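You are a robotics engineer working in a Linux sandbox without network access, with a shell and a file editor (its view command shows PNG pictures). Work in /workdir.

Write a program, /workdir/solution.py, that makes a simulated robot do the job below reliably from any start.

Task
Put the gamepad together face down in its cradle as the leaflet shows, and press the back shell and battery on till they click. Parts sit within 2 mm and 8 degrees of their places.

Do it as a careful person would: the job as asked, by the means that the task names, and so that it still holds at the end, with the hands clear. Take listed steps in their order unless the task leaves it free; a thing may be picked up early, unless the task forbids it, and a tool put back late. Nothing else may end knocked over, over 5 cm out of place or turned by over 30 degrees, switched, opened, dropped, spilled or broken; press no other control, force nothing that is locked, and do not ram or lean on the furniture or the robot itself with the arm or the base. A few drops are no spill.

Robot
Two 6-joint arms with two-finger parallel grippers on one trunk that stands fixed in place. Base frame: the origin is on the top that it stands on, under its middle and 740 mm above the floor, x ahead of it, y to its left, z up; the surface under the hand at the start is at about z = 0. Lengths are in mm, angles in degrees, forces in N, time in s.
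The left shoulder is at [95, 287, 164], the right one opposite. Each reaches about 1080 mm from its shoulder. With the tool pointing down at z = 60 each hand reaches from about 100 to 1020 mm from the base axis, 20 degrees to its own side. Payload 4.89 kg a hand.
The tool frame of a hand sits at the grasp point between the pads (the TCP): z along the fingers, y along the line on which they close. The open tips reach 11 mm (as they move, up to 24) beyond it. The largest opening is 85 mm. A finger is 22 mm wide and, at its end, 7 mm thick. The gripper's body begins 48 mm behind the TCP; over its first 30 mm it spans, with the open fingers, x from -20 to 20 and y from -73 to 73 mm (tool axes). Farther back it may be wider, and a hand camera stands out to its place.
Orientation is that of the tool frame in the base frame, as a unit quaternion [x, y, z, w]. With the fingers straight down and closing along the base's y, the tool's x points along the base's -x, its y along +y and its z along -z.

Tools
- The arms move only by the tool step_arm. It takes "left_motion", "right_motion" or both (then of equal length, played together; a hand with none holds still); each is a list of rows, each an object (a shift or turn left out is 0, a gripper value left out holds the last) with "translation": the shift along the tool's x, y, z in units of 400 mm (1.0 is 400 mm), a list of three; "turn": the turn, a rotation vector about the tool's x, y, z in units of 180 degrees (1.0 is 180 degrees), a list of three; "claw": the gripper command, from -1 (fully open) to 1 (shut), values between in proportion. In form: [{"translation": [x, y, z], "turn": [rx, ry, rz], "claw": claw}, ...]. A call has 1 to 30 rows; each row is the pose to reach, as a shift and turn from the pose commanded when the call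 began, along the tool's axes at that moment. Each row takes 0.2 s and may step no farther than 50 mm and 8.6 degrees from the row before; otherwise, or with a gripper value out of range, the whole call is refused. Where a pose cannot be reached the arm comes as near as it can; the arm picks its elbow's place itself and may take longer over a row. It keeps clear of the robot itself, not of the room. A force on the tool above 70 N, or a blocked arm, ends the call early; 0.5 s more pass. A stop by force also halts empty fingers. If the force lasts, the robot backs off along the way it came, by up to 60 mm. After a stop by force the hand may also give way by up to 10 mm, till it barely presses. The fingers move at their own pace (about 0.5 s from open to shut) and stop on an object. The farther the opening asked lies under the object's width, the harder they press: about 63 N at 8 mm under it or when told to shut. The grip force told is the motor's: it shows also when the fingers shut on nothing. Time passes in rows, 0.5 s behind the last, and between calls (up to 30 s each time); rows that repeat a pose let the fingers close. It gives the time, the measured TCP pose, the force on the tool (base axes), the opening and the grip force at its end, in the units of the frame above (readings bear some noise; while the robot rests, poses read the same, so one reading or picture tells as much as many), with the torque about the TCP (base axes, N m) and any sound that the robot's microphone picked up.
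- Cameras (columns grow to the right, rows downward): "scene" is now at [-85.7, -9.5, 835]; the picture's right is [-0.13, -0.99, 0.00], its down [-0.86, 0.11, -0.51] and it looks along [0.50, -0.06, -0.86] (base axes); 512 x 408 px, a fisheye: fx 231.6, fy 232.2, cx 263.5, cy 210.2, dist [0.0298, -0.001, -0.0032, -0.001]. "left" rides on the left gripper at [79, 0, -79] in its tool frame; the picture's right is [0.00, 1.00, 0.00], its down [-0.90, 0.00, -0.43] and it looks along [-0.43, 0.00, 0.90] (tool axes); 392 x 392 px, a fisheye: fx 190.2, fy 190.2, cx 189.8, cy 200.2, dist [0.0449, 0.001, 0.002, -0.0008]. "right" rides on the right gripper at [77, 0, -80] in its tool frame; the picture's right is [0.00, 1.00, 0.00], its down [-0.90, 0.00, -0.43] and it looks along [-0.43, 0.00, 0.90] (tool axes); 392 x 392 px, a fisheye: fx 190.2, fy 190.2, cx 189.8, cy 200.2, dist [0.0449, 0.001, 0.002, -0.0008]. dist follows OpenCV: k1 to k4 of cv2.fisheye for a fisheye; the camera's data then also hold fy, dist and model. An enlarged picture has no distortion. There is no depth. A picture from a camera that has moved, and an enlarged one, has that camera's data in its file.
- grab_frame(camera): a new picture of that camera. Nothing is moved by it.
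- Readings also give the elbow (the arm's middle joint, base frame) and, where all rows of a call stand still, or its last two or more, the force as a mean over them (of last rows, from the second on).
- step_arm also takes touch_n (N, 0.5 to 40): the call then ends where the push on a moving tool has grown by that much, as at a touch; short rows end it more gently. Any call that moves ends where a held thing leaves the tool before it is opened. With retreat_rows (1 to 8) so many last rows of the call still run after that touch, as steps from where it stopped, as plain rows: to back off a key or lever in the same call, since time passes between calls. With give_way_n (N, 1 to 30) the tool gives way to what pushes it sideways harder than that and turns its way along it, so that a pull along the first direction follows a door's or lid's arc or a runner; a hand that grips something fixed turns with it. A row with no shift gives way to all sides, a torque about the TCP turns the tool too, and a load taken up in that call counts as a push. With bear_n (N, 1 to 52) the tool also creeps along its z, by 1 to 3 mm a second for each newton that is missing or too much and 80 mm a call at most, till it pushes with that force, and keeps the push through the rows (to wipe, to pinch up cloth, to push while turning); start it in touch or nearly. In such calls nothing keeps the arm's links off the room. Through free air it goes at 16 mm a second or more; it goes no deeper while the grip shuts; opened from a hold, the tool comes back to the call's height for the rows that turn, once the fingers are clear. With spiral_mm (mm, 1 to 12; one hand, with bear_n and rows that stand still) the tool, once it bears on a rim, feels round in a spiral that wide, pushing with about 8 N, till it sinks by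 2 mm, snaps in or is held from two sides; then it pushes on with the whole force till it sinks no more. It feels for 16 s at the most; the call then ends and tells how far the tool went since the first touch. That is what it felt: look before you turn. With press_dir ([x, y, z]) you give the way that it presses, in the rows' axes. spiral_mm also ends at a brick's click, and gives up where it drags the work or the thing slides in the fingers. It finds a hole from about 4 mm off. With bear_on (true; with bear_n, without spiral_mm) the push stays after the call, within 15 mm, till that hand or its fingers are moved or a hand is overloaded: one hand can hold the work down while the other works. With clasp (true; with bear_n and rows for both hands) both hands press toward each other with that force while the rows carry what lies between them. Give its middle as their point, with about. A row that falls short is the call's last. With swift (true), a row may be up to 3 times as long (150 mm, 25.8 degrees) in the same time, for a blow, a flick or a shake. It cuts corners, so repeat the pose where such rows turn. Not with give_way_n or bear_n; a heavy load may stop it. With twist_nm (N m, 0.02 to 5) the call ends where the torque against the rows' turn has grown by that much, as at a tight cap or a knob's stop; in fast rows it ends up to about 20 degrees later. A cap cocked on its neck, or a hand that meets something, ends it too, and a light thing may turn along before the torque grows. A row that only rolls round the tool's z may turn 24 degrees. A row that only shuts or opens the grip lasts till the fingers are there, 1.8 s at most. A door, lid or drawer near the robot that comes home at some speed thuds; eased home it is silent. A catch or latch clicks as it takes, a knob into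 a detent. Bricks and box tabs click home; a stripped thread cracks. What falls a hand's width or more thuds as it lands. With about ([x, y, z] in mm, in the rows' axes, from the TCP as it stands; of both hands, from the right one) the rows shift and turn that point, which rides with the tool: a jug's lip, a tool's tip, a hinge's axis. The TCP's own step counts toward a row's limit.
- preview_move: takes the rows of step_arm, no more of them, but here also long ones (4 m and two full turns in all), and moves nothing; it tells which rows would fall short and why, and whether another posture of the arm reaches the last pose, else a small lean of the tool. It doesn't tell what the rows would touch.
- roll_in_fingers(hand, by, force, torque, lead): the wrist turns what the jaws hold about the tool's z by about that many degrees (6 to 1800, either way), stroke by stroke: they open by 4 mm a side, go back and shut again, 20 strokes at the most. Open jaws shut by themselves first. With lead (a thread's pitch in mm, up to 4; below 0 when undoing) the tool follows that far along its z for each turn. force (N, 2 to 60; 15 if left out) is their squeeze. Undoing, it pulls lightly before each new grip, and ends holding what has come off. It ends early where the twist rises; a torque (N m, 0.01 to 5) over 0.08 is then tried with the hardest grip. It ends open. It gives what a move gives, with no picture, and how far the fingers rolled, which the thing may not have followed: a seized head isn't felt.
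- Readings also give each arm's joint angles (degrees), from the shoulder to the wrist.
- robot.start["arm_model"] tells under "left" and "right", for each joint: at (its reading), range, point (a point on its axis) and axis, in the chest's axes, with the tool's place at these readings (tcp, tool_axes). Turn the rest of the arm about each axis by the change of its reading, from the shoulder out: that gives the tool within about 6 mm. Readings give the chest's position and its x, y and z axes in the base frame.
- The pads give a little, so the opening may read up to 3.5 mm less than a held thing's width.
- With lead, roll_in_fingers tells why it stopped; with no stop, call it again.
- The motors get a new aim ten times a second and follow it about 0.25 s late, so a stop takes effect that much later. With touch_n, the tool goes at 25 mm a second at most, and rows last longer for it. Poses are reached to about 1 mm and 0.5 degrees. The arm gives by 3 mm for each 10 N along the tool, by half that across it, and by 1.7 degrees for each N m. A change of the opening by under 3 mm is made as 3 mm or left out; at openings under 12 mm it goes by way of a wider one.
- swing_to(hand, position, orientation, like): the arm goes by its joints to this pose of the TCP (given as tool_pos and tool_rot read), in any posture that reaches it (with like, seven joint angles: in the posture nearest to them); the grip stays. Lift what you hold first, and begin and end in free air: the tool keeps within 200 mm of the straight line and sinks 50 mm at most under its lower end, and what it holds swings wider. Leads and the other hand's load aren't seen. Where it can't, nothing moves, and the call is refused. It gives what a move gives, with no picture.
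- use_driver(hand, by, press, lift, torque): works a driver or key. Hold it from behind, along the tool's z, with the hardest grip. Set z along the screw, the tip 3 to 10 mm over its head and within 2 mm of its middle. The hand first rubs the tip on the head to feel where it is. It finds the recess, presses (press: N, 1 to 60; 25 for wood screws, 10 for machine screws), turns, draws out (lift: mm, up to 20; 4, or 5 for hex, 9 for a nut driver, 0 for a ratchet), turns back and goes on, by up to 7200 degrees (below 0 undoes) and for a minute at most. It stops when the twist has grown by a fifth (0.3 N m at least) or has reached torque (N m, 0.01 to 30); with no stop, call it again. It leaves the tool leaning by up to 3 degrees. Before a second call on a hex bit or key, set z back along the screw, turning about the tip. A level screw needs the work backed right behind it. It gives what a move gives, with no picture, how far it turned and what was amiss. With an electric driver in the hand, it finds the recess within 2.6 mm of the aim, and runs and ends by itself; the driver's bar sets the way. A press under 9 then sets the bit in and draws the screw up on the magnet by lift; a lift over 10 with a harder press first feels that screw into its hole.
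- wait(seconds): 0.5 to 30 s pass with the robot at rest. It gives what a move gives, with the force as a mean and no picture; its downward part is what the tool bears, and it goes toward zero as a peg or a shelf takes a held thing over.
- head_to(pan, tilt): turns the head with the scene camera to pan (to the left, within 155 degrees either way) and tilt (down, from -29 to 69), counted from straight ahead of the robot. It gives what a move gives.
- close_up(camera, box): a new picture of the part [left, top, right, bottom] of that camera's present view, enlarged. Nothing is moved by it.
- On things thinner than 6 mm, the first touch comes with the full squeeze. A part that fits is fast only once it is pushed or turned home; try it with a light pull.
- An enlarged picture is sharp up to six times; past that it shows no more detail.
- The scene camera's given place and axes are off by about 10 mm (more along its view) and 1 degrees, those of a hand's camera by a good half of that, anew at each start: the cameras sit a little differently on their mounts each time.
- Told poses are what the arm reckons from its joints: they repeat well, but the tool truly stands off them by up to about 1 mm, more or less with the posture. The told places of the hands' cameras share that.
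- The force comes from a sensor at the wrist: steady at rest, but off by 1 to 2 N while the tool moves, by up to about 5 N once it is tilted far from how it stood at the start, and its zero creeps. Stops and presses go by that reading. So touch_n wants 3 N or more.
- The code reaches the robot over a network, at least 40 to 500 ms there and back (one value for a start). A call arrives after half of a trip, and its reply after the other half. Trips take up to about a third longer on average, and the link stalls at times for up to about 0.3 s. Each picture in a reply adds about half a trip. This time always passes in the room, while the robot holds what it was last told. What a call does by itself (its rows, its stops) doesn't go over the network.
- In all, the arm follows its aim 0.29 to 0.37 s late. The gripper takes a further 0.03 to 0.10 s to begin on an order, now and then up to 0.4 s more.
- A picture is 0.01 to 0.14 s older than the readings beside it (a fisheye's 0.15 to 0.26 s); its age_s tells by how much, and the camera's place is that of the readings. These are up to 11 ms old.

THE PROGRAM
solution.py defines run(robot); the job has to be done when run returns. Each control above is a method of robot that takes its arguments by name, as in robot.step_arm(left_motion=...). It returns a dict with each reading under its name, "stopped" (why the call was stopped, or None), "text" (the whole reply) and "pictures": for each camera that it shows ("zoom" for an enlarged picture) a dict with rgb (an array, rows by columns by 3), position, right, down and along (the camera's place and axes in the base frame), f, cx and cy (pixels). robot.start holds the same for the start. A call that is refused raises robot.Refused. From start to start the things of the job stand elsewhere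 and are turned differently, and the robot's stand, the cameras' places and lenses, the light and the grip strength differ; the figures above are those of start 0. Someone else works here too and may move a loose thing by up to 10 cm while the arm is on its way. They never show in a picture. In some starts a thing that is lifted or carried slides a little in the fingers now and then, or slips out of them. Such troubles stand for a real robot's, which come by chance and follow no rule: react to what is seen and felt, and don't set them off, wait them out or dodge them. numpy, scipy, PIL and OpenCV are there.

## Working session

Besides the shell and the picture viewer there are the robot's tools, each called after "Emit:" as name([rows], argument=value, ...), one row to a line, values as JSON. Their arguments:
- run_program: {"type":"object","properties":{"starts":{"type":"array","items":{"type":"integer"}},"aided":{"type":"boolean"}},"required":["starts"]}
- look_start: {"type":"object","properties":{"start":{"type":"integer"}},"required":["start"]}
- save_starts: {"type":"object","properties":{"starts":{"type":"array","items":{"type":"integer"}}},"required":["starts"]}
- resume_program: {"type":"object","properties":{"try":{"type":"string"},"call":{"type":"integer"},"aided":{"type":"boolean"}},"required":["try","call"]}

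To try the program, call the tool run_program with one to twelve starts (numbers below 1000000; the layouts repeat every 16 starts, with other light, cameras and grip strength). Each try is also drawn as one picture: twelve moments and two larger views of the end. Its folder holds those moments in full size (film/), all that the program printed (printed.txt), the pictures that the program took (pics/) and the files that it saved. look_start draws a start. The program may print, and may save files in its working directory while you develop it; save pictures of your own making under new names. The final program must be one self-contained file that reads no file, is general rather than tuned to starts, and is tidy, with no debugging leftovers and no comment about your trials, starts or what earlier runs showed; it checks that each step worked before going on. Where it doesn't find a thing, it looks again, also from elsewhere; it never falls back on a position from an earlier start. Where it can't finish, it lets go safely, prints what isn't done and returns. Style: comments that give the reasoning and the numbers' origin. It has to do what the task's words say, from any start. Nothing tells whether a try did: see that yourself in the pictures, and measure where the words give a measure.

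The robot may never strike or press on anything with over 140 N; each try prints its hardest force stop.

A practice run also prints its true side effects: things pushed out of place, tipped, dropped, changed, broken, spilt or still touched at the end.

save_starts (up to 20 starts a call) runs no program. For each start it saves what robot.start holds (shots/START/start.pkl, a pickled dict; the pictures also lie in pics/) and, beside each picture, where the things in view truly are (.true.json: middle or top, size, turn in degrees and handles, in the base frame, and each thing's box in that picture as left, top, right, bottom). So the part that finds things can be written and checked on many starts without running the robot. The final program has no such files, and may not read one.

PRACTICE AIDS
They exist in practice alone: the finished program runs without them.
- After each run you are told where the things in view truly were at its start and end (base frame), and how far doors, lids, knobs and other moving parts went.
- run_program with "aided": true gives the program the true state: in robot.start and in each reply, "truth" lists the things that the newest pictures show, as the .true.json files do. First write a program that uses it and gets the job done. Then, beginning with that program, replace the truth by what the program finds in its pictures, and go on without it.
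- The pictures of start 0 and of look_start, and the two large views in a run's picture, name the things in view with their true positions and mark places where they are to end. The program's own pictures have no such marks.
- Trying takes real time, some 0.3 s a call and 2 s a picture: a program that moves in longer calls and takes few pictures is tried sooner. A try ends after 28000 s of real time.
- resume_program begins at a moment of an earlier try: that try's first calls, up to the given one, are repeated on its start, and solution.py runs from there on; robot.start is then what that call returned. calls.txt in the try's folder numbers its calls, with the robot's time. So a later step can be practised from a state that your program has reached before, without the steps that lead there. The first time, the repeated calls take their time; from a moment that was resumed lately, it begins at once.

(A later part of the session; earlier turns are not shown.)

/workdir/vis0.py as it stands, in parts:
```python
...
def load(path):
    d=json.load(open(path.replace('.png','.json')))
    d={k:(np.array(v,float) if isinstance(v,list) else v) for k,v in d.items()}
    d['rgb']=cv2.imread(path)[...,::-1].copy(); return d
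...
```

```bash
cd /workdir && sed -n 1,330p src/g_work.py
```

```text
# ---------------------------------------------------------------------------
# Taking parts and putting them in
# ---------------------------------------------------------------------------

CARRY_Z = 100.0      # TCP height at which a held part clears the gamepad by 15 mm
# Shifts at which a part is tried in its hole, with a new look before each round. The tightest holes leave 0.3 mm a side.
SEARCHES = [[(0, 0), (0.6, 0), (-0.6, 0), (0, 0.6), (0, -0.6)],
            [(0, 0), (0.6, 0.6), (-0.6, -0.6), (-0.6, 0.6), (0.6, -0.6)], circle(0, 0, 1.3)[::4]]


class Held:
    """A part between the fingers, with its pose in the tool's frame."""

    def __init__(self, kind, T, width):
        self.kind, self.T, self.width = kind, T, width


class Fitter:
    def __init__(self, rig):
        self.rig, self.arm = rig, rig.right
        self.bench = Bench(rig)
        self.held = None
        self.last_seen, self.left_at, self.shunned = None, None, []

    def ground(self, kind, point):
        """What the fingers have to stay above round this point, while they hold a part of this kind."""
        return Terrain(point, self.bench.things()).widened(0, kind.berth)

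    # Taking

    def choose(self, kind, sighting, goal):
        """The best transfer that the arm can do, the route to its start and the pose at its end; else None."""
        arm, refused = self.arm, []
        terrain = Terrain(sighting.T[:3, 3], self.bench.things())
        keep('choose', self, kind, sighting, goal.poses, arm.pose, arm.joints)
        for transfer in transfers(kind, sighting, terrain, goal, arm.pose):
            if any(turn_between(transfer.take, T) < 14 for T in refused + self.shunned):
                continue
            put = next((T for T in transfer.puts[:12] if arm.can_stand(T)), None)
            if put is None:
                continue
            take = transfer.take
            route = arm.can_stand(take) and arm.plan(take @ pose(-STANDOFF * Z), [take, shifted(take, 40 * Z)],
                                                     transfer.grasp.width + PICK_GAPE, HOVER_Z)
            if route:
                note('chose cost %.1f w %d lean %.0f/%.0f yaw %.0f/%.0f refused %d' % (transfer.cost, transfer.grasp.width, leans(take[None])[0], leans(put[None])[0], yaw_and_lean(take[:3, :3])[0], yaw_and_lean(put[:3, :3])[0], len(refused)), apply(inv(take) @ sighting.T, kind.solid.middle).round(1))
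                return transfer, route, put
            refused.append(take)
            if len(refused) > 60:
                break
        return None

    def look_again(self, kind, sighting):
        """The part's pose as the hand sees it just before it goes in.

        The arm's own error changes with its posture, and someone may have moved the part meanwhile.
        """
        T, bench = sighting.T, self.bench
        pictures, others = [self.arm.zoom(apply(T, kind.solid.corners), 10)], bench.near(T[:3, 3])
        ways = doubt(1.5, 2.0)
        # One picture does not tell a part's height, but the ground under it does.
        ground = bench.board[2, 3] + np.array([0, BOARD_TOP])
        gaps = apply(T, kind.solid.corners)[:, 2].min() - ground
        if np.abs(gaps).min() < 2.5:
            if tilt_of(T) < min(3.5, 90 / kind.solid.radius):
                T, ways = levelled(T), doubt(3.0, (0, 0, 4.0 * (kind is not CROSS)))
            T = shifted(T, Z * (ground[np.abs(gaps).argmin()] - apply(T, kind.solid.corners)[:, 2].min()))
            ways[2] = 0
        rough = search_pose(pictures, kind.solid, [T], grid_of(5, 0.7), 1.0, others, kind.colours)[0]
        fit = judged(pictures, kind, refit(pictures, kind.solid, rough.T, ways, others))
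        note('again', (fit.T[:3, 3] - sighting.T[:3, 3]).round(2), 'turn %.1f tilt %.1f support %.2f share %.2f in %.2f' % (turn_between(fit.T, T), tilt_of(fit.T), fit.support, fit.share, fit.inside))
        keep('again', bench, pictures, kind, sighting.T, fit.T)
        # Glare may wash the colour out of a single picture.
        if fit.share < (0.33 if fit.inside > 0.25 else 0.55):
            raise Failed('the %s is no longer where it was seen' % kind.name)
        return fit.T

    def take(self, kind, sighting, transfer, route):
        arm, width = self.arm, transfer.grasp.width
        arm.go(route, width + PICK_GAPE)
        arm.anchor()
        T = self.look_again(kind, sighting)
        take = T @ inv(sighting.T) @ transfer.take
        above = take @ pose(Z * (apply(inv(take) @ T, kind.solid.corners)[:, 2].min() - tip_depth(width) - 3))
        # A thin part that lies flat offers so little that the finger tips go right down to the ground.
        end = shifted(take, -2.5 * Z * (transfer.grasp.depth < 2.5))
        stopped = arm.play(straight(arm.aim, above, 4) + straight(above, end, 1.5) + [end] * 2, touch_n=TOUCH_N + 1)
        off = (inv(take) @ arm.pose)[:3, 3]
        note('down', off.round(2), '%.2f' % turn_between(take, arm.pose), arm.force, stopped)
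        if off[2] < -1.2:
            self.shunned.append(transfer.take)
            raise Failed('the fingers met something beside the %s' % kind.name)
        arm.play([arm.aim] * 2, width - kind.squeeze)
        # The fingers bring the part to their middle.
        seen = inv(arm.pose) @ T
        self.held = Held(kind, shifted(seen, Y * (inv(transfer.grasp.T) - seen)[1, 3]), width)
        note('closed', arm.opening, arm.read('grip_force'), arm.force)
        self.check_hold()
        clear = shifted(arm.aim, 12 * Z)
        arm.follow(straight(arm.aim, clear, 4) + straight(clear, shifted(clear, 28 * Z), 14))
        self.check_hold()

    def holding(self):
        # The pads give, so the opening may read up to 3.5 mm under the part's width.
        return self.arm.read('grip_force') > 1.2 and -4.5 < self.arm.opening - self.held.width < 2

    def check_hold(self):
        if not self.holding():
            note('hold', self.arm.opening, self.arm.read('grip_force'))
            raise Failed('the %s is not held as meant' % self.held.kind.name)

    def carry(self, end):
        self.arm.travel(end, height=CARRY_Z)
        self.check_hold()
        self.arm.anchor()

    # Putting in

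    def see_held(self, pictures, height_known=False):
        """Measures how the part sits in the fingers, and gives its pose.

        One camera hardly tells a shift along the fingers from one toward itself, so the first is
        taken to be as at the grip, unless the picture shows that the part has slid.
        """
        held, tool = self.held, self.arm.pose
        expected = tool @ held.T
        fit = refit(pictures, held.kind.solid, expected, doubt((1.0, 0.5, 0.2), (1.0, 2.0, 1.0), tool[:3, :3]))
        middle = held.kind.solid.middle
        if not height_known and (fit.support < 0.25 or np.linalg.norm(apply(fit.T, middle) - apply(expected, middle)) > 1.0):
            guesses = [tool @ nudged(held.T, apply(held.T, middle), np.r_[0, 0, 0, 0, pitch, 0]) for pitch in range(-24, 25, 6)]
            slides = np.array([[x, 0, z] for x in (-2, 0, 2) for z in range(-2, 9)]) @ tool[:3, :3].T
            ways = doubt((1.0, 0.5, 3.0), (1.0, 6.0, 1.0), tool[:3, :3])
            starts = [expected] + [rough.T for rough in search_pose(pictures, held.kind.solid, guesses, slides, 1.0)[:2]]
            fit = max((refit(pictures, held.kind.solid, T, ways) for T in starts), key=lambda fit: fit.support)
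        note('held', (tool[:3, :3].T @ (apply(fit.T, middle) - apply(expected, middle))).round(2), (tool[:3, :3].T @ rotvec(fit.T[:3, :3] @ expected[:3, :3].T)).round(1), 'support %.2f share %.2f' % (fit.support, fit.share))
        if fit.support < 0.15:
            raise Failed('the %s does not show between the fingers' % held.kind.name)
        held.T = inv(tool) @ fit.T
        return fit.T

    def see_arms(self):
        """Measures how the held cross key is turned: on the table its arms lay in the shadow of its disc."""
        arm, solid = self.arm, CROSS.solid
        picture = arm.zoom(apply(arm.pose @ self.held.T, solid.corners), 6)
        keep('arms', self, picture, arm.pose)
        T, scores = self.see_held([picture]), {}
        for turn in np.arange(-45, 45, 1.5):
            turned = T @ flat(0, 0, 0, turn)
            edges = Edges(picture, solid, turned, keep=solid.points[:, 2] < 7.5)
            if len(edges) >= 3:
                edges.match(turned, 0.5)
                scores[turn] = edges.weights @ (np.exp(-(edges.misses(turned) / 0.35) ** 2) - 0.3)
        turn = max(scores, key=scores.get, default=0.0)
        note('arms', turn, [(float(t), round(float(scores[t]), 1)) for t in sorted(scores, key=scores.get)[::-1][:8]])
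        self.held.T = self.held.T @ flat(0, 0, 0, turn)

    def see_gamepad(self, pictures, hiding=()):
        """Measures where the gamepad is for the arm in its present posture.

        The cradle stands fast and always shows, so it tells the arm's error here. The shell that
        lies on top then only adds its play in the cradle, which is half a millimetre.
        """
        bench, hiding = self.bench, list(hiding)
        cradle = refit(pictures, CRADLE, bench.cradle, doubt(0.7, 0.25), bench.gamepad() + hiding)
        if cradle.support < 0.15:
            raise Failed('the cradle does not show')
        bench.shell, fit = cradle.T @ bench.nest, cradle
        for solid, T in [(solid, T) for solid, T in bench.gamepad() if solid in (FACE.solid, BACK.solid)][-1:]:
            others = [thing for thing in bench.gamepad() if thing[0] is not solid] + hiding + [(CRADLE, cradle.T)]
            fit = fit_pose(pictures, solid, T, doubt((0.4, 0.4, 0.2), (0.05, 0.05, 0.3)), (1.0, 0.7, 0.5, 0.4), others, likely=True)
            if fit.support > 0.3:
                bench.shell = fit.T @ inv(T) @ bench.shell
                nest = inv(cradle.T) @ bench.shell
                bench.nest = flat(*np.clip(nest[:2, 3], -0.8, 0.8), bench.nest[2, 3], heading(nest[:3, 0]))
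        note('gamepad', (cradle.T[:3, 3] - bench.cradle[:3, 3]).round(2), (inv(cradle.T) @ bench.shell)[:3, 3].round(2), '%.2f' % heading(bench.nest[:3, 0]), 'support %.2f %.2f' % (cradle.support, fit.support))

    def see_both(self, seat, height_known=False):
        """Pictures of the held part over its seat; gives the tool's pose that seats it."""
        arm, kind = self.arm, self.held.kind
        corners = np.vstack([apply(T, kind.solid.corners) for T in (arm.pose @ self.held.T, self.bench.shell @ seat)])
        pictures = [arm.zoom(apply(self.bench.shell, FACE.solid.corners), 12), arm.zoom(corners, 8)]
        keep('both', self, pictures, seat, arm.pose)
        part = self.see_held(pictures[1:], height_known)
        self.see_gamepad(pictures, [(kind.solid, part)])
        return kind.nearest(self.bench.shell @ seat, part) @ inv(self.held.T)

    def lower(self, seated, start, end, touch=TOUCH_N):
        """Goes to start (mm over the seat) and feels its way down to end. Gives the height that it reached."""
        arm, solid = self.arm, self.held.kind.solid
        begin, foot = shifted(seated, Z * start), apply(self.held.T, solid.middle * [1, 1, 0])
        if arm.aim[2, 3] > begin[2, 3] + 3:
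            arm.play(straight(arm.aim, shifted(begin, Z * (arm.aim[2, 3] - begin[2, 3]))))
        # The lean may lift the part's rim by 0.6 mm.
        arm.poise(begin, foot, min(2.0, 35 / solid.radius))
        note('begin', (apply(arm.pose, foot) - apply(begin, foot)).round(2), rotvec(arm.pose[:3, :3] @ begin[:3, :3].T).round(2), arm.force)
        rest = arm.force
        finish = shifted(arm.aim, Z * (seated[2, 3] + end - arm.aim[2, 3]))
        stopped = arm.play(straight(arm.aim, finish, 0.8) + [finish] * 2, touch_n=touch)
        note('lower to %.1f:' % end, (apply(arm.pose, foot) - apply(seated, foot)).round(2), (arm.force - rest).round(1), stopped and stopped[:60])
        self.check_hold()
        return arm.pose[2, 3] - seated[2, 3]

    def feel_in(self, seated, sides):
        """Lowers the part toward its seat; where it meets a rim, it lifts and tries at each of these shifts.

        Gives how far over its seat the part is when its hole guides it; else None.
        """
        arm, kind = self.arm, self.held.kind
        lift = self.release_height(seated)
        guided = max(lift + 1.0, min(kind.drop, kind.entry - 2))
        start, touch = max(kind.entry, lift) + 2.5, TOUCH_N
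        for side in sides:
            # Where the fingers have room, the part is put right down on its seat.
            height = self.lower(shifted(seated, self.bench.shell[:3, :2] @ side), start, lift if lift > 0.3 else -1.0, touch)
            if height <= guided:
                return height - lift
            # A little more force lets the slope at a hole's mouth take the part in.
            start, touch = height + 2, TOUCH_N + 2
            arm.move(shifted(arm.aim, 2 * Z))
        return None

    def release_height(self, seated):
        """How far over its seat the part has to be let go for the fingers to have room."""
        terrain = self.ground(self.held.kind, seated[:3, 3])
        for margin in (0.5, 0.0):
            lift = lifts(terrain.widened(margin), seated[None], self.held.width)[0]
            if lift < self.held.kind.drop + 1 - 2 * margin:
                return lift
        raise Failed('the %s has shifted too far in the fingers' % self.held.kind.name)

    def put_in(self, seat, put):
        arm, kind = self.arm, self.held.kind
        hover = max(24.0, kind.entry + 20) + (0 if kind.small else 10)
        self.carry(shifted(kind.nearest(self.bench.shell @ seat, put @ self.held.T) @ inv(self.held.T), hover * Z))
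        taken = self.held.T
        seated = self.see_both(seat)
        if turn_between(taken, self.held.T) > 14:
            raise Failed('the %s has slid too far in the fingers' % kind.name)
        for sides in SEARCHES:
            spare = self.feel_in(seated, sides)
            if spare is not None:
                if spare < -0.6:
                    arm.move(shifted(arm.aim, -spare * Z))
                self.let_go(RELEASE_GAPE, 30 * Z)
                return
            arm.move(shifted(seated, hover * Z), step=8)
            arm.anchor()
            seated = self.see_both(seat, True)
        raise Failed('the %s does not go in' % kind.name)

    def let_go(self, gape, away):
        arm = self.arm
        arm.play([arm.aim] * 2, self.held.width + gape)
        self.left_at = arm.pose @ self.held.T
        self.last_seen = apply(self.left_at, self.held.kind.solid.middle)
        self.held = None
        clear = shifted(arm.aim, away * 0.4)
        arm.follow(straight(arm.aim, clear, 4) + straight(clear, shifted(arm.aim, away), 10))

    # Checking and pressing home

    def see_in_seat(self, kind, seat):
        """Looks at the part that was just put in; gives its pose in the seat's frame, or None if it does not show there."""
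        arm, bench, solid = self.arm, self.bench, kind.solid
        corners = apply(bench.shell @ seat, solid.corners)
        pictures = [arm.zoom(apply(bench.shell, FACE.solid.corners), 12), arm.zoom(corners, 12)]
        keep('seat', self, pictures, kind, seat)
        if kind not in (FACE, BACK):
            self.see_gamepad(pictures, [(solid, bench.shell @ seat)])
        return self.off_seat(pictures[1:], kind, seat)

    def off_seat(self, pictures, kind, seat):
        bench, solid = self.bench, kind.solid
        place = bench.shell @ seat
        others = [(other, T) for other, T in bench.gamepad() if other is not solid] + [(CRADLE, bench.cradle)]
        # In its seat a part is held sideways, so what the picture shows as a shift is mostly height.
        ways = doubt((0.3, 0.3, 2.0), 2.0)
        fit = refit(pictures, solid, place, ways, others)
        tilts = [rot(bearing(azimuth, 90), 150 / solid.radius) for azimuth in range(0, 360, 60)]
        guesses = [nudged(shifted(place, 5 * Z), apply(place, solid.middle), np.r_[0, 0, 0, rotvec(R)]) for R in [np.eye(3)] + tilts]
        rough = search_pose(pictures, solid, guesses, grid_of(1, 1, range(-3, 6)), 1.0, others)
        raised = max((refit(pictures, solid, guess.T, 2 * ways, others) for guess in rough[:2]), key=lambda fit: fit.support)
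        if raised.support > fit.support + 0.05:
            fit = raised
        off = inv(place) @ fit.T
        note('CHECK', kind.name, off[:3, 3].round(2), rotvec(off[:3, :3]).round(1), 'support %.2f share %.2f' % (fit.support, fit.share), 'raised %.2f' % raised.support)
        return off if fit.support > 0.25 else None

    def press(self, point, force, leeway):
        """Presses on the point with the shut finger tips, harder and harder up to that force, till something snaps in."""
        arm, snaps = self.arm, self.rig.snaps
        self.set_tips_on(point, leeway)
        for push in np.linspace(0, force, int(np.ceil(force / 13)) + 1)[1:]:
            if self.rig.snaps == snaps:
                stopped = arm.play([arm.aim] * 4, bear_n=float(push))
                note('press', push, arm.pose[:3, 3] - point - tip_depth(0) * Z, arm.force, stopped)
        arm.lift_off()

    def set_tips_on(self, point, leeway):
        """Touches the point with the shut fingers, turned so that they keep off what stands beside it."""
        present = yaw_and_lean(self.arm.pose[:3, :3])[0]
        terrain = Terrain(point, self.bench.things()).widened(1.0)
        yaws = sorted(range(-180, 180, 15), key=lambda yaw: abs(wrap(yaw - present)) / 100 - min(
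            terrain.gaps(pose(point + tip_depth(0) * Z, tool_rotation(yaw))[None], hand_skin(0, 0))[0], 0) * 5)
        self.arm.touch_down(point, yaws, leeway)

    @staticmethod
    def sits(kind, off):
        """Whether a part that is so far off its seat is in it. The job allows 2 mm and 8 degrees; looking errs a little."""
        shift = apply(off, kind.solid.middle) - kind.solid.middle
        # The cross key's turn does not show, but it only gets down to its seat when turned right.
        turn = tilt_of(off) if kind is CROSS else turn_between(kind.nearest(off, np.eye(4)), np.eye(4))
        return np.linalg.norm(shift[:2]) < 1.4 and -2.5 < shift[2] < 1.3 + kind.proud and turn < min(6.0, 150 / kind.solid.radius)

    def settle(self, kind, seat):
        """Sees to it that the part just let go sits in its seat. Tells whether it does."""
        for attempt in range(3):
            off = self.see_in_seat(kind, seat)
            if off is None:
                return False
            if self.sits(kind, off):
                return True
            if attempt < 2:
                rise = max(apply(off, kind.top)[2] - kind.top[2], 0)
                self.press(apply(self.bench.shell @ seat, kind.top) + Z * rise / 2, 6.0, rise / 2 + 3)
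        return False

    def strays(self, steps):
```

```bash
cd /workdir && sed -n 331,500p src/g_work.py; cat src/z_run.py; cat dev.py; cat from.sh t_from.py build.sh
```

```text
        """Those of these parts that lie open to view, and from neither of two sides are seen to sit in their seats."""
        arm, bench = self.arm, self.bench
        terrain = Terrain(bench.shell[:3, 3], bench.gamepad())
        tops = [apply(bench.shell @ seat, kind.top) for kind, seat in steps]
        doubted = [step for step, top in zip(steps, tops) if step[0] is not FACE and terrain.at(top) < top[2] + 1]
        middle, looks = apply(bench.shell, FACE.solid.middle), 0
        for side in (180, 0, 270, 90):
            if doubted and looks < 2 and arm.look_from(middle, middle + 215 * bearing(side, 22)):
                halves = [arm.zoom(apply(bench.shell, FACE.solid.corners[FACE.solid.corners[:, 1] * sign > -20]), 5) for sign in (1, -1)]
                keep('strays', self, halves, doubted)
                self.see_gamepad(halves)
                offs = [self.off_seat([halves[int(seat[1, 3] < 0)]], kind, seat) for kind, seat in doubted]
                doubted = [step for step, off in zip(doubted, offs) if off is None or not self.sits(step[0], off)]
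                looks += 1
                note('STRAYS', [kind.name for kind, _ in doubted])
        return doubted if looks else []

    def click_home(self, kind, seat):
        """Presses the part on: catches take with up to 45 N, and 52 N is the most that the arm can bear on."""
        self.press(apply(self.bench.shell @ seat, kind.top) + Z * kind.proud / 2, 52.0, kind.proud / 2 + 3)

    # Parts that lie on their side, and mishaps

    def open_ground(self, kind, near, attitudes):
        """Goals on free places of the kit board, for the part in one of these attitudes, at best the first."""
        bench = self.bench
        for spot in bench.free_spots(near):
            poses, costs = [], []
            for R, yaw, S in itertools.product(attitudes, range(0, 360, 30), kind.symmetries[:1] + kind.symmetries[kind.spins:]):
                poses.append(lying_at(kind.solid, rot(Z, yaw) @ R, spot, spot[2]) @ S)
                costs.append(0.15 * abs(tilt_of(R) - tilt_of(attitudes[0])))
            yield Goal(poses, self.ground(kind, spot), 3.5 + kind.berth, costs)

    def rearrange(self, kind, sighting):
        """Brings a part that cannot go straight in one step nearer to that.

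        It is set down in the open: upright if one grip allows it, else on its side, else as it lies.
        Where the fingers have no room at all, it is dragged out.
        """
        stages = [rolled(0, 10), [sighting.T[:3, :3]]]
        if tilt_of(sighting.T) > 105:
            stages.insert(1, rolled(80, 90, 70, 100, 110))
        for attitudes in stages:
            for goal in self.open_ground(kind, sighting.T[:3, 3], attitudes):
                choice = self.choose(kind, sighting, goal)
                if choice:
                    transfer, route, put = choice
                    self.take(kind, sighting, transfer, route)
                    self.set_down(put)
                    return
        self.drag(kind, sighting)

    def drag(self, kind, sighting):
        """Bears lightly on the part with the shut fingers, whose rubber holds it better than the table does, and moves it."""
        arm, middle = self.arm, apply(sighting.T, kind.solid.middle)
        move = roomier(kind, sighting, Terrain(middle, self.bench.things()))
        if move is None or middle[2] > self.bench.shell[2, 3]:
            raise Failed('there is no way to grip the %s' % kind.name)
        top = np.r_[middle[:2], apply(sighting.T, kind.solid.corners)[:, 2].max()]
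        # A part that is no higher than the board is touched on its outer side.
        self.set_tips_on(top + unit(move[:3]) * 4 * (top[2] < self.bench.cradle[2, 3] + 1.5), 5)
        note('drag', move)
        arm.play([arm.aim] * 2 + dragged(arm.aim, middle, move), bear_n=4)
        arm.lift_off()
        self.last_seen = middle + move[:3]

    def set_down(self, put):
        """Lowers the held part onto the kit board, till it touches or the hand nearly does, and lets go."""
        arm, kind = self.arm, self.held.kind
        self.carry(shifted(put, 25 * Z))
        lowest = min(apply(arm.aim @ self.held.T, kind.solid.corners)[:, 2].min() + 3,
                     apply(arm.aim, hand_skin(self.held.width, self.held.width))[:, 2].min() - 0.5 - kind.berth)
        self.lower(shifted(arm.aim, Z * (self.bench.cradle[2, 3] - lowest)), 9.0, 0.0)
        arm.move(shifted(arm.aim, 0.7 * Z))
        self.let_go(PICK_GAPE, -25 * arm.pose[:3, 2] + 15 * Z)

    def free_hand(self):
        """After a mishap: lifts the hand clear, and sets down whatever it still holds."""
        arm, held = self.arm, self.held
        if held:
            self.last_seen = apply(arm.pose @ held.T, held.kind.solid.middle)
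            if not self.holding():
                arm.play([arm.aim] * 2, max(held.width, arm.opening) + RELEASE_GAPE)
                self.held = None
                self.last_seen[2] = Terrain(self.last_seen, self.bench.things()).at(self.last_seen) + held.kind.solid.middle[2]
        arm.play(straight(arm.aim, shifted(arm.aim, Z * max(0, CARRY_Z - arm.aim[2, 3])), 10))
        if self.held:
            for goal in self.open_ground(held.kind, self.last_seen, rolled(0)):
                for _, put in goal.options(Grasp(inv(held.T), held.width)):
                    if arm.can_stand(put) and arm.plan(shifted(put, 25 * Z), [put], height=CARRY_Z):
                        return self.set_down(put)
            raise Failed('there is no place to set the %s down' % held.kind.name)

    def bring(self, kind, seat):
        """Finds a part of this kind and does what it needs next.

        Tells whether it is then seen to be in. For a part that clips on, only its snap tells that.
        """
        bench = self.bench
        sighting = bench.find(kind, self.last_seen)
        self.last_seen = apply(sighting.T, kind.solid.middle)
        place = bench.shell @ seat
        if not self.sits(kind, inv(place) @ sighting.T):
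            if kind is CROSS and self.left_at is not None and distance(self.left_at, sighting.T) < 4 and tilt_of(sighting.T) < 10:
                sighting.T = pose(sighting.T[:3, 3], levelled(self.left_at)[:3, :3])
            goal = Goal([place @ S for S in kind.symmetries], self.ground(kind, place[:3, 3]), kind.drop)
            choice = tilt_of(sighting.T) < 40 and self.choose(kind, sighting, goal)
            if not choice:
                self.rearrange(kind, sighting)
                return False
            transfer, route, put = choice
            self.take(kind, sighting, transfer, route)
            if kind is CROSS:
                self.see_arms()
                if not goal.options(Grasp(inv(self.held.T), self.held.width)):
                    raise Failed('as the cross key is turned, the fingers would meet the pins round its seat')
            self.put_in(seat, put)
            if not self.settle(kind, seat):
                return False
        if kind.proud:
            self.click_home(kind, seat)
        return not kind.proud

    def fit(self, kind, seat, last_seen=None):
        """Brings a part of this kind into its seat (in the face shell's frame), trying again after mishaps."""
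        self.last_seen, self.left_at, self.shunned = last_seen, None, []
        note('=====', kind.name, 't', self.rig.reading['t'])
        snaps, done = self.rig.snaps, False
        # A part that lies badly takes up to five rounds; the others are for mishaps.
        for attempt in range(9):
            try:
                done = self.bring(kind, seat)
            except Lost:
                raise
            except Failed as trouble:
                print('%s: %s' % (kind.name, trouble))
                note('TROUBLE', trouble)
                self.free_hand()
            if done or kind.proud and self.rig.snaps > snaps:
                self.bench.fitted.append((kind.solid, seat))
                return
        raise Failed('the %s could not be put in' % kind.name)

    def refit_strays(self, steps):
        """Before these parts are covered, sees to it that none has been knocked out of its seat."""
        bench = self.bench
        for kind, seat in self.strays(steps):
            print('%s: it is no longer seen in its seat' % kind.name)
            bench.fitted = [(solid, T) for solid, T in bench.fitted if T is not seat]
            self.fit(kind, seat, apply(bench.shell @ seat, kind.solid.middle))

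    def let_go_safely(self):
        """Sets down what the hand holds: on a free place, else right where it is."""
        try:
            self.free_hand()
        except Failed:
            if self.held:
                arm = self.arm
                arm.play(straight(arm.aim, shifted(arm.aim, -Z * (arm.aim[2, 3] - 15)), 4), touch_n=TOUCH_N)
                self.let_go(PICK_GAPE, 50 * Z)


# ---------------------------------------------------------------------------
# The job
# ---------------------------------------------------------------------------

# The leaflet's steps in their order, each part with its seat in the face shell's frame: the seats are
# the shell's holes, rings, slots and pins. The outer button goes first, as it has the least room.
STEPS = [(FACE, flat(0, 0, 0)),
         (BUTTONS['green'], flat(6, 60.5, -2.6)), (BUTTONS['white'], flat(18, 0, -2.6)),
         (BUTTONS['orange'], flat(18.5, 48, -2.6)), (BUTTONS['blue'], flat(6, 35.5, -2.6)),
         (BUTTONS['pink'], flat(-6.5, 48, -2.6)),
         (STRIP, flat(-3, 0, -2.5)), (CROSS, flat(6, -48, -2.6)),
         (MOTOR, flat(-26.3, 52.8, 2.5)), (MOTOR, flat(-26.3, -52.8, 2.5)),
         (KEY, flat(37, 39.75, 2.5)), (KEY, flat(37, -39.75, 2.5)),
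         (PAD, flat(6, 48, 10.4)), (PAD, flat(6, -48, 10.4)),
         (CIRCUIT, flat(8, 0, 15)), (BACK, flat(0, 0, 10.2)), (BATTERY, flat(12, 0, 24.4))]


def run(robot):
    np.set_printoptions(suppress=True, precision=2); note('start')
    rig, fitter, done = Rig(robot), None, 0
    try:
        # The right arm does all the work, so the left one goes out of its way.
        rig.left.park()
        fitter = Fitter(rig)
        for kind, seat in STEPS:
            if kind in (PAD, CIRCUIT, BACK) and kind is not STEPS[done - 1][0]:
                fitter.refit_strays(STEPS[:done])
            fitter.fit(kind, seat)
            done += 1
        print('The gamepad is put together; the back shell and the battery have clicked.')
    except Failed as trouble:
        print('Stopped: %s. Not done: %s.' % (trouble, ', '.join(kind.name for kind, _ in STEPS[done:])))
    try:
        if fitter:
            fitter.let_go_safely()
        rig.right.travel(pose((300, -200, 250), tool_rotation(0)), 85)
    except Failed as trouble:
        print('The hand could not withdraw: %s.' % trouble)
    note('END', rig.reading['t'])
import pickle,glob,time
import numpy as np
np.set_printoptions(precision=2,suppress=True,linewidth=170)
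for f in sorted(glob.glob('/workdir/src/[a-y]*_*.py')): exec(compile(open(f).read(),f,'exec'))
def P(d):
    p=Picture(d,pose(d['position'],np.stack([d['right'],d['down'],d['along']],1)))
    if 'tool' in d: p.tool=pose(*d['tool']); p.opening=d.get('w',85)
    return p
def draw(p,items,s=2,g=1.0,crop=None,others=()):
    im=cv2.resize((255*(p.rgb/255.)**(1/g)).astype(np.uint8),None,fx=s,fy=s,interpolation=cv2.INTER_CUBIC)
    for solid,T in items:
        e=Edges(p,solid,T,others)
        if not len(e): continue
        for q,o in zip(p.project(apply(T,e.points)),e.outline):
            cv2.circle(im,tuple(np.round(((q+.5)*s-.5)*8).astype(int)),8,(255,0,0) if o else (0,128,255),-1,cv2.LINE_AA,3)
    if crop: c=int(crop*s); im=im[c:-c,c:-c]
    return im[::-1,::-1]
def save(n,im): cv2.imwrite('/workdir/v/'+n+'.png',np.ascontiguousarray(im[...,::-1]))
def tile(ims,n):
    h=max(i.shape[0] for i in ims); w=max(i.shape[1] for i in ims)
    ims=[np.pad(i,((0,h-i.shape[0]),(0,w-i.shape[1]),(0,0))) for i in ims]; ims+=[ims[0]*0]*(-len(ims)%n)
    return np.vstack([np.hstack(ims[i:i+n]) for i in range(0,len(ims),n)])
def show(T): return '%s yaw %.1f tilt %.1f'%(T[:3,3],heading(T[:3,0]),tilt_of(T))
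def dims(pics,solid,Ts,reaches=(1.5,1,.6,.4),groups=None,minn=12):
    """per edge group: shift (dx,dy,dz) and growth"""
    import copy
    if not isinstance(Ts,list): Ts=[Ts]*len(pics)
    for g in np.unique(solid.group):
        if g%3==2 or (groups and g not in groups): continue
        V=[(Edges(p,solid,T,keep=solid.group==g),T) for p,T in zip(pics,Ts)]; V=[(v,T) for v,T in V if len(v)>2]
        if sum(len(v) for v,_ in V)<minn: continue
        x=np.zeros(4)
        def setp(x):
            for v,T in V: v.points=solid.points[v.index]+x[:3]+x[3]*solid.face_a[v.index]
        def mis(x): setp(x); return np.concatenate([v.misses(T) for v,T in V])
        for r in reaches:
            setp(x)
            for v,T in V: v.match(T,r)
            h=mis(x); J=np.array([mis(x+.01*e)-h for e in np.eye(4)]).T/.01; w=np.concatenate([v.weights for v,_ in V])
            x=x+robust_step(h,J,w,r,0.05)
        h=mis(x); q=solid.points[solid.group==g]
        sup=(w*np.exp(-(h/.2)**2)).mean()
        if sup>.15 and abs(x).max()>.17: print(' %s c%.0f,%.0f z%.1f s%.0fx%.0f -> %.1f %.1f %.1f g%.2f s%.1f'%('T' if g%3==0 else 'B',*((q.max(0)+q.min(0))/2)[:2],q[0,2],*np.ptp(q,axis=0)[:2],*x,sup))
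def U(d):
    p=Picture(dict(rgb=cv2.imdecode(d['rgb'],1),f=d['f'][0],fy=d['f'][1],cx=d['centre'][0],cy=d['centre'][1],dist=d['dist'],model='fisheye' if d['dist'] is not None else ''),d['camera'])
    p.tool,p.opening,p.told=d['tool'],d['opening'],d['told']; return p
def Zp(run): return pickle.load(open(glob.glob('/workdir/runs/%03d_*/z.pkl'%run)[0],'rb'))
def Zs(run): return {int(f.split('start')[1].split('/')[0]):pickle.load(open(f,'rb')) for f in glob.glob('/workdir/runs/%03d_*/z.pkl'%run)}
def white_of(v):
    px=np.vstack([U(d).rgb.reshape(-1,3) for d in v['survey'][:3]]).astype(float)
    px=px[(px.max(1)<250)&(px.min(1)>.6*px.max(1))]; b=px.sum(1); return np.median(px[b>np.percentile(b,60)],0)
def UW(ds,w):
    o=[U(d) for d in ds]
    for p in o: p.white=w
    return o
def kind_of(n):
    for k in [*BUTTONS.values()]:
        if n.split()[0]==k.name.split()[0]: return k
    for w,k in (('strip',STRIP),('cross',CROSS),('motor',MOTOR),('shoulder',KEY),('contact',PAD),('circuit',CIRCUIT),('face',FACE),('back',BACK),('battery',BATTERY)):
        if w in n: return k
import hashlib,os
_IDX={}; VIEWS=False
def rundir(r):
    r=str(r); a=r.split(':'); return glob.glob('/workdir/runs/%03d_*%s'%(int(a[0]),'start'+a[1] if len(a)>1 else ''))[0]
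def pic_index(d):
    if d not in _IDX:
        f=d+'/index.pkl'
        if not os.path.exists(f): pickle.dump({hashlib.md5(np.ascontiguousarray(cv2.imread(p)[...,::-1]).tobytes()).hexdigest():p for p in glob.glob(d+'/pics/*.png')},open(f,'wb'))
        _IDX[d]=pickle.load(open(f,'rb'))
    return _IDX[d]
def K(run,n,VIEWS=False):
    """load kept things number n of run ('26:7')"""
    d=rundir(run); f=glob.glob(d+'/k%03d_*.pkl'%n)[0]; overs=[]
    class L(pickle.Unpickler):
        def persistent_load(self,p):
            if p[0]=='name': return eval(p[1],globals())
            if p[0]=='over':
                o=Overhead.__new__(Overhead); overs.append((o,p)); return o
            _,h,cam,f,c,dist,tool,opening,white=p
            q=Picture(dict(rgb=cv2.imread(pic_index(d)[h])[...,::-1],f=f[0],fy=f[1],cx=c[0],cy=c[1],dist=dist,model='fisheye' if dist is not None else ''),cam)
            q.tool,q.opening,q.white=tool,opening,white; q.file=pic_index(d)[h][-13:]; return q
    t=L(open(f,'rb')).load()
    b=next((x for x in t if isinstance(x,Bench)),None) or next((x.bench for x in t if isinstance(x,Fitter)),None)
    for o,p in overs if VIEWS else []: o.__init__(p[1],p[2]+p[3]/2,p[3]//2,b.board)
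    return t
def kept(run): print(' '.join(os.path.basename(f)[1:-4] for f in sorted(glob.glob(rundir(run)+'/k*.pkl'))))
#!/bin/bash
# from.sh RUN:START STEP : program that goes on at that step, with the calibration of that run (for resume_program)
cd /workdir; (sed '/^def run/,$d' src/z_run.py; echo "FROM = $2"; python3 - "$1" <<'P'
exec(open('dev.py').read())
import sys
f=K(sys.argv[1],int(os.path.basename(sorted(glob.glob(rundir(sys.argv[1])+'/k*_both.pkl'))[0])[1:4]))[0]
print('def find_cradle(rig): return np.array(%r)'%f.bench.cradle.tolist())
print('def calibrate(arm,T):\n    arm.correction=np.array(%r); arm.white[:]=%r; return T'%(f.arm.correction.tolist(),f.arm.white.tolist()))
print('def table_white(p): return np.array(%r)'%f.arm.white.tolist())
P
cat ${3:-t_from.py}) > /tmp/tf.py; ./build.sh /tmp/tf.py


def run(robot):
    np.set_printoptions(suppress=True, precision=2); note('start')
    g = robot.grab_frame(camera='right')['pictures']['right']; robot.start['pictures'] = {'left': g, 'right': g}
    rig, fitter, done = Rig(robot), None, FROM
    try:
        fitter = Fitter(rig)
        fitter.bench.fitted = [(k.solid, s) for k, s in STEPS[:done]]
        for kind, seat in STEPS[done:]:
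            if kind in (PAD, CIRCUIT, BACK) and kind is not STEPS[done - 1][0]:
                fitter.refit_strays(STEPS[:done])
            fitter.fit(kind, seat)
            done += 1
        print('The gamepad is put together; the back shell and the battery have clicked.')
    except Failed as trouble:
        print('Stopped: %s. Not done: %s.' % (trouble, ', '.join(kind.name for kind, _ in STEPS[done:])))
    try:
        if fitter:
            fitter.let_go_safely()
        rig.right.travel(pose((300, -200, 250), tool_rotation(0)), 85)
    except Failed as trouble:
        print('The hand could not withdraw: %s.' % trouble)
    note('END', rig.reading['t'])
#!/bin/bash
# build.sh [test file]: src parts + test run() -> solution.py ; without argument uses src/z_run.py
cd /workdir; export LC_ALL=C
if [ -n "$1" ]; then cat src/[a-y]*_*.py "$@" > solution.py; else cat src/[a-z]*_*.py > solution.py; fi
python3 -m py_compile solution.py
```

```bash
cd /workdir && for s in 3 4; do echo "=== $s"; cat runs/036_start$s/printed.txt; done; grep -n "=====\|TROUBLE" runs/036_start3/log.txt | tail -20; tail -50 runs/036_start3/log.txt | cut -c1-200; ls runs/036_start3 | grep -v "^k"
```

```text
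=== 3
green button: stopped in row 7 (right hand): the held thing left the tool; the commanded pose is now the measured one
green button: stopped in row 7 (right hand): the held thing left the tool; the commanded pose is now the measured one
green button: stopped in row 13 (right hand): the held thing left the tool; the commanded pose is now the measured one
menu strip: there is no way to grip the menu strip
menu strip: there is no way to grip the menu strip
Stopped: the menu strip is not to be found. Not done: menu strip, cross key, motor, motor, shoulder key, shoulder key, contact pad, contact pad, circuit board, back shell, battery.
The hand could not withdraw: no way for the right arm.
=== 4
white button: stopped in row 17 (right hand): the held thing left the tool; the commanded pose is now the measured one
menu strip: the fingers met something beside the menu strip
menu strip: the fingers met something beside the menu strip
menu strip: stopped in row 9 (right hand): the held thing left the tool; the commanded pose is now the measured one
cross key: as the cross key is turned, the fingers would meet the pins round its seat
motor: stopped in row 7 (right hand): the held thing left the tool; the commanded pose is now the measured one
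Stopped: the motor is not to be found. Not done: motor, shoulder key, shoulder key, contact pad, contact pad, circuit board, back shell, battery.
The hand could not withdraw: no way for the right arm.
2:[  39] ===== face shell t 49.0
14:[ 201] ===== green button t 167.0
22:[ 237] TROUBLE stopped in row 7 (right hand): the held thing left the tool; the commanded pose is now the measured one
38:[ 336] TROUBLE stopped in row 7 (right hand): the held thing left the tool; the commanded pose is now the measured one
46:[ 368] TROUBLE stopped in row 13 (right hand): the held thing left the tool; the commanded pose is now the measured one
59:[ 411] ===== white button t 396.6
74:[ 491] ===== orange button t 470.4
87:[ 549] ===== blue button t 530.7
100:[ 649] ===== pink button t 628.2
113:[ 716] ===== menu strip t 700.6
124:[ 879] TROUBLE there is no way to grip the menu strip
133:[1032] TROUBLE there is no way to grip the menu strip
[ 620] again [-0.95  1.   -1.37] turn 0.2 tilt 0.0 support 0.48 share 0.87 in 0.93
[ 623] down [ 0.46  0.25 -0.63] 0.20 [-0.1  0.2  1. ] None
[ 624] closed 14.1 17.1 [-0.2  0.2  3.8]
[ 634] held [0.09 0.32 0.04] [ 0.2 -0.4 -0. ] support 0.66 share 0.93
[ 634] gamepad [0.14 0.06 0.3 ] [ 0.7   0.59 12.89] 0.04 support 0.48 0.45
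[ 639] begin [-0.01  0.04 -0.02] [0.78 0.42 0.06] [0.6 0.6 0.9]
[ 644] lower to 1.3: [-0.11  0.04  1.38] [ 0.2 -0.2 -0.1] None
[ 649] gamepad [0.16 0.21 0.4 ] [ 0.28  0.5  12.89] 0.20 support 0.46 0.43
[ 649] CHECK blue button [ 0.06 -0.04 -0.9 ] [ 0.3 -0.  -0.1] support 0.69 share 0.93 raised 0.62
[ 649] ===== pink button t 628.2
[ 683] examine pink button [254. 312.  16.] -> [254.44, 311.9, 11.26] y-2.0 t0.7 support 0.50 inside 0.88 score 0.85
[ 683]   share 0.86 sunk 0.00
[ 688] chose cost 4.5 w 14 lean 0/0 yaw 120/90 refused 0 [ 0.   0.  27.3]
[ 691] again [-0.93  0.47 -1.16] turn 0.1 tilt 0.0 support 0.65 share 0.90 in 0.98
[ 694] down [ 0.42  0.02 -0.27] 0.18 [0.9 0.7 0.6] None
[ 695] closed 13.4 18.2 [0.8 0.4 0.6]
[ 703] held [0.67 0.15 0.03] [ 0.4 -0.1  0. ] support 0.56 share 0.85
[ 703] gamepad [-0.08  0.05  0.09] [ 0.16  0.62 13.07] 0.37 support 0.61 0.43
[ 709] begin [-0.05 -0.06 -0.02] [-0.48  0.92  0.  ] [0.8 0.5 1. ]
[ 711] lower to 4.4: [-0.05 -0.06  4.38] [-0.3  0.2  0.2] None
[ 715] gamepad [-0.18  0.25  0.01] [ 0.13  0.66 13.11] 0.42 support 0.63 0.43
[ 716] CHECK pink button [ 0.17  0.1  -0.15] [0.4 0.4 0. ] support 0.54 share 0.91 raised 0.54
[ 716] ===== menu strip t 700.6
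[ 751] examine menu strip [394. 295.  16.] -> [391.06, 295.68, 7.9] y89.8 t0.6 support 0.29 inside 0.96 score 0.52
[ 751]   share 0.35 sunk 0.18
[ 781] examine menu strip [220.   1.  16.] -> [220.39, 5.13, 7.59] y89.8 t13.8 support 0.49 inside 0.18 score 0.51
[ 781]   share 0.64 sunk 1.00
[ 807] examine menu strip [92. 15.  6.] -> [80.81, -2.34, 0.87] y89.4 t62.7 support 0.22 inside 0.60 score 0.30
[ 808]   share 0.21 sunk 0.00
[ 834] examine menu strip [392. 360.  15.] -> [391.54, 355.36, 11.39] y90.8 t65.7 support 0.20 inside 0.67 score 0.42
[ 834]   share 0.26 sunk 0.00
[ 874] examine menu strip [232. 409.   6.] -> [223.59, 404.14, 2.31] y27.4 t58.6 support 0.31 inside 0.93 score 0.60
[ 874]   share 0.60 sunk 0.00
[ 879] TROUBLE there is no way to grip the menu strip
[ 913] examine menu strip [228. 407.   5.] -> [223.21, 403.9, 3.02] y27.3 t60.3 support 0.32 inside 0.94 score 0.60
[ 913]   share 0.58 sunk 0.00
[ 928] drag [-8.  8.  0.  0.  0. 60.]
[ 970] examine menu strip [220. 414.   6.] -> [220.58, 408.57, 3.0] y39.5 t61.0 support 0.28 inside 0.95 score 0.53
[ 970]   share 0.48 sunk 0.00
[ 986] drag [-4.  0.  0.  0.  0. 45.]
[1028] examine menu strip [221. 412.   6.] -> [219.88, 408.75, 2.27] y40.2 t58.9 support 0.31 inside 0.95 score 0.57
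[1028]   share 0.61 sunk 0.00
[1032] TROUBLE there is no way to grip the menu strip
[1066] examine menu strip [224. 412.   5.] -> [219.85, 408.82, 2.45] y40.2 t59.3 support 0.35 inside 0.96 score 0.61
[1066]   share 0.61 sunk 0.00
[1087] drag [ 4.  0.  0.  0.  0. 45.]
[1136] examine menu strip [228. 412.   6.] -> [220.35, 405.15, 6.61] y70.0 t88.6 support 0.24 inside 0.94 score 0.51
[1136]   share 0.49 sunk 0.00
[1156] drag [ 4.  0.  0.  0.  0. 45.]
[2117] END 1921.5
calls.txt
film
film.png
log.txt
pics
printed.txt
solution.py
```

```bash
cd /workdir && tail -45 runs/036_start3/calls.txt | cut -c1-220; python3 - <<'E'
import json
for s in (3,4):
    t=json.load(open(f'shots/{s}/pics/000_scene.true.json')) if False else None
import glob
print(glob.glob('shots/3/*'),glob.glob('shots/3/pics/*'))
E
```

```text
2493 1899.0 s preview_move
2494 1899.5 s preview_move
2495 1900.0 s preview_move
2496 1900.4 s preview_move
2497 1901.6 s preview_move
2498 1902.0 s preview_move
2499 1902.6 s preview_move
2500 1902.9 s preview_move
2501 1903.3 s preview_move
2502 1903.7 s preview_move
2503 1904.2 s preview_move
2504 1904.5 s preview_move
2505 1904.9 s preview_move
2506 1905.4 s preview_move
2507 1905.9 s preview_move
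2508 1906.3 s preview_move
2509 1906.6 s preview_move
2510 1907.1 s preview_move
2511 1907.5 s preview_move
2512 1907.9 s preview_move
2513 1908.4 s preview_move
2514 1908.8 s preview_move
2515 1909.3 s preview_move
2516 1909.7 s preview_move
2517 1910.0 s preview_move
2518 1910.5 s preview_move
2519 1911.0 s preview_move
2520 1911.4 s preview_move
2521 1911.8 s preview_move
2522 1912.3 s preview_move
2523 1912.7 s preview_move
2524 1913.1 s preview_move
2525 1913.5 s preview_move
2526 1913.9 s preview_move
2527 1914.3 s preview_move
2528 1914.8 s preview_move
2529 1916.3 s preview_move
2530 1916.8 s preview_move
2531 1917.3 s preview_move
2532 1917.7 s preview_move
2533 1918.1 s preview_move
2534 1918.6 s preview_move
2535 1919.1 s preview_move
2536 1919.5 s preview_move
2537 1921.5 s step_arm
['shots/3/start.pkl', 'shots/3/pics'] ['shots/3/pics/000_scene.png', 'shots/3/pics/000_left.json', 'shots/3/pics/000_left.png', 'shots/3/pics/000_scene.json', 'shots/3/pics/000_scene.true.json', 'shots/3/pics/000_right.true.json', 'shots/3/pics/000_right.png', 'shots/3/pics/000_left.true.json', 'shots/3/pics/000_right.json']
```

View /workdir/runs/036_start3/film.png

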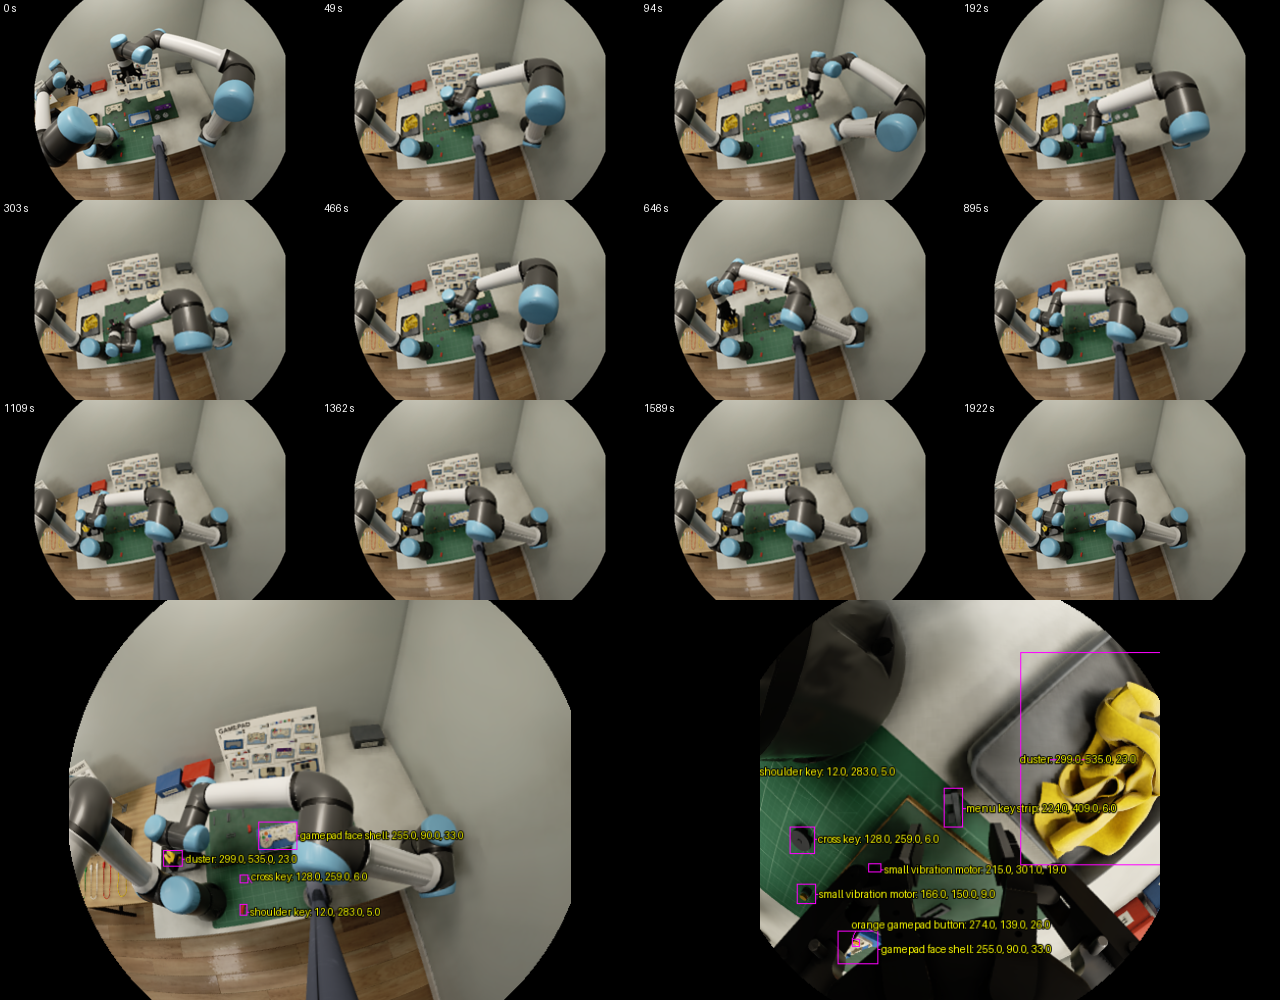

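```bash
cd /workdir && grep -n -v preview_move runs/036_start3/calls.txt | tail -12; grep -n -v preview_move runs/036_start4/calls.txt | tail -12;  tail -32 runs/036_start4/log.txt | cut -c1-200
```

```text
689:689 1066.1 s step_arm
690:690 1066.5 s close_up
707:707 1078.9 s step_arm
708:708 1083.0 s step_arm
709:709 1083.3 s close_up
711:711 1100.5 s step_arm
712:712 1104.0 s step_arm
713:713 1109.1 s step_arm
714:714 1110.9 s step_arm
715:715 1112.1 s swing_to
716:716 1114.0 s step_arm
2537:2537 1921.5 s step_arm
1357:1357 2030.0 s close_up
1359:1359 2032.3 s step_arm
1360:1360 2032.4 s close_up
1362:1362 2035.5 s step_arm
1363:1363 2035.6 s close_up
1365:1365 2044.0 s step_arm
1366:1366 2044.1 s close_up
1368:1368 2046.4 s step_arm
1369:1369 2046.5 s close_up
1371:1371 2049.6 s step_arm
1372:1372 2049.7 s close_up
1373:1373 2057.8 s step_arm
[1975]   share 0.73 sunk 1.00
[2046] examine motor [80. -1.  8.] -> [66.54, 2.08, -0.56] y12.9 t4.2 support 0.11 inside 0.76 score 0.13
[2046]   share 0.15 sunk 0.00
[2061] examine motor [182. -97.   8.] -> [190.04, -105.91, 2.56] y-149.4 t71.5 support 0.09 inside 0.95 score 0.17
[2061]   share 0.12 sunk 0.00
[2078] examine motor [193. 144.  18.] -> [193.67, 158.94, 15.23] y-79.5 t80.0 support 0.10 inside 0.50 score 0.18
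[2079]   share 0.17 sunk 0.00
[2093] examine motor [381. 362.  19.] -> [375.86, 366.92, 11.03] y-66.0 t80.4 support 0.12 inside 0.94 score 0.17
[2093]   share 0.15 sunk 0.20
[2109] examine motor [304.  30.  18.] -> [285.3, 21.68, 33.23] y-179.6 t157.4 support 0.13 inside 0.90 score 0.28
[2109]   share 0.17 sunk 0.46
[2132] examine motor [199. 422.   8.] -> [205.07, 437.61, 4.18] y-92.6 t87.9 support 0.11 inside 1.00 score 0.19
[2132]   share 0.17 sunk 0.00
[2150] examine motor [436. 386.  18.] -> [449.22, 382.62, -1.92] y-116.9 t76.3 support 0.27 inside 0.92 score 0.26
[2150]   share 0.27 sunk 1.00
[2208] examine motor [195. 167.   8.] -> [209.82, 178.21, 10.78] y-57.0 t78.0 support 0.37 inside 0.25 score 0.39
[2208]   share 0.59 sunk 1.00
[2226] examine motor [245. 150.  19.] -> [229.39, 143.59, 24.41] y2.0 t1.2 support 0.49 inside 0.85 score 0.59
[2226]   share 0.77 sunk 1.00
[2240] examine motor [198. 257.   8.] -> [189.31, 276.99, 17.34] y-111.6 t87.1 support 0.16 inside 0.25 score 0.20
[2240]   share 0.26 sunk 0.00
[2257] examine motor [-46. 250.   8.] -> [-61.39, 239.44, 6.97] y112.1 t98.6 support 0.12 inside 0.89 score 0.21
[2258]   share 0.13 sunk 0.00
[2277] examine motor [195. -41.   8.] -> [215.28, -44.58, 24.62] y-173.0 t161.5 support 0.16 inside 0.97 score 0.25
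[2277]   share 0.27 sunk 0.00
[2299] examine motor [-46. 268.   8.] -> [-64.63, 257.44, 7.57] y-3.1 t82.8 support 0.12 inside 0.82 score 0.18
[2299]   share 0.15 sunk 0.00
[2317] examine motor [198. 205.   8.] -> [182.74, 195.25, 5.13] y-25.4 t103.9 support 0.18 inside 0.01 score 0.16
[2317]   share 0.29 sunk 0.00
[2333] examine motor [297.   3.  18.] -> [307.21, 7.13, 14.18] y-118.5 t85.0 support 0.34 inside 0.34 score 0.33
[2333]   share 0.50 sunk 0.96
[2338] END 2057.8
```

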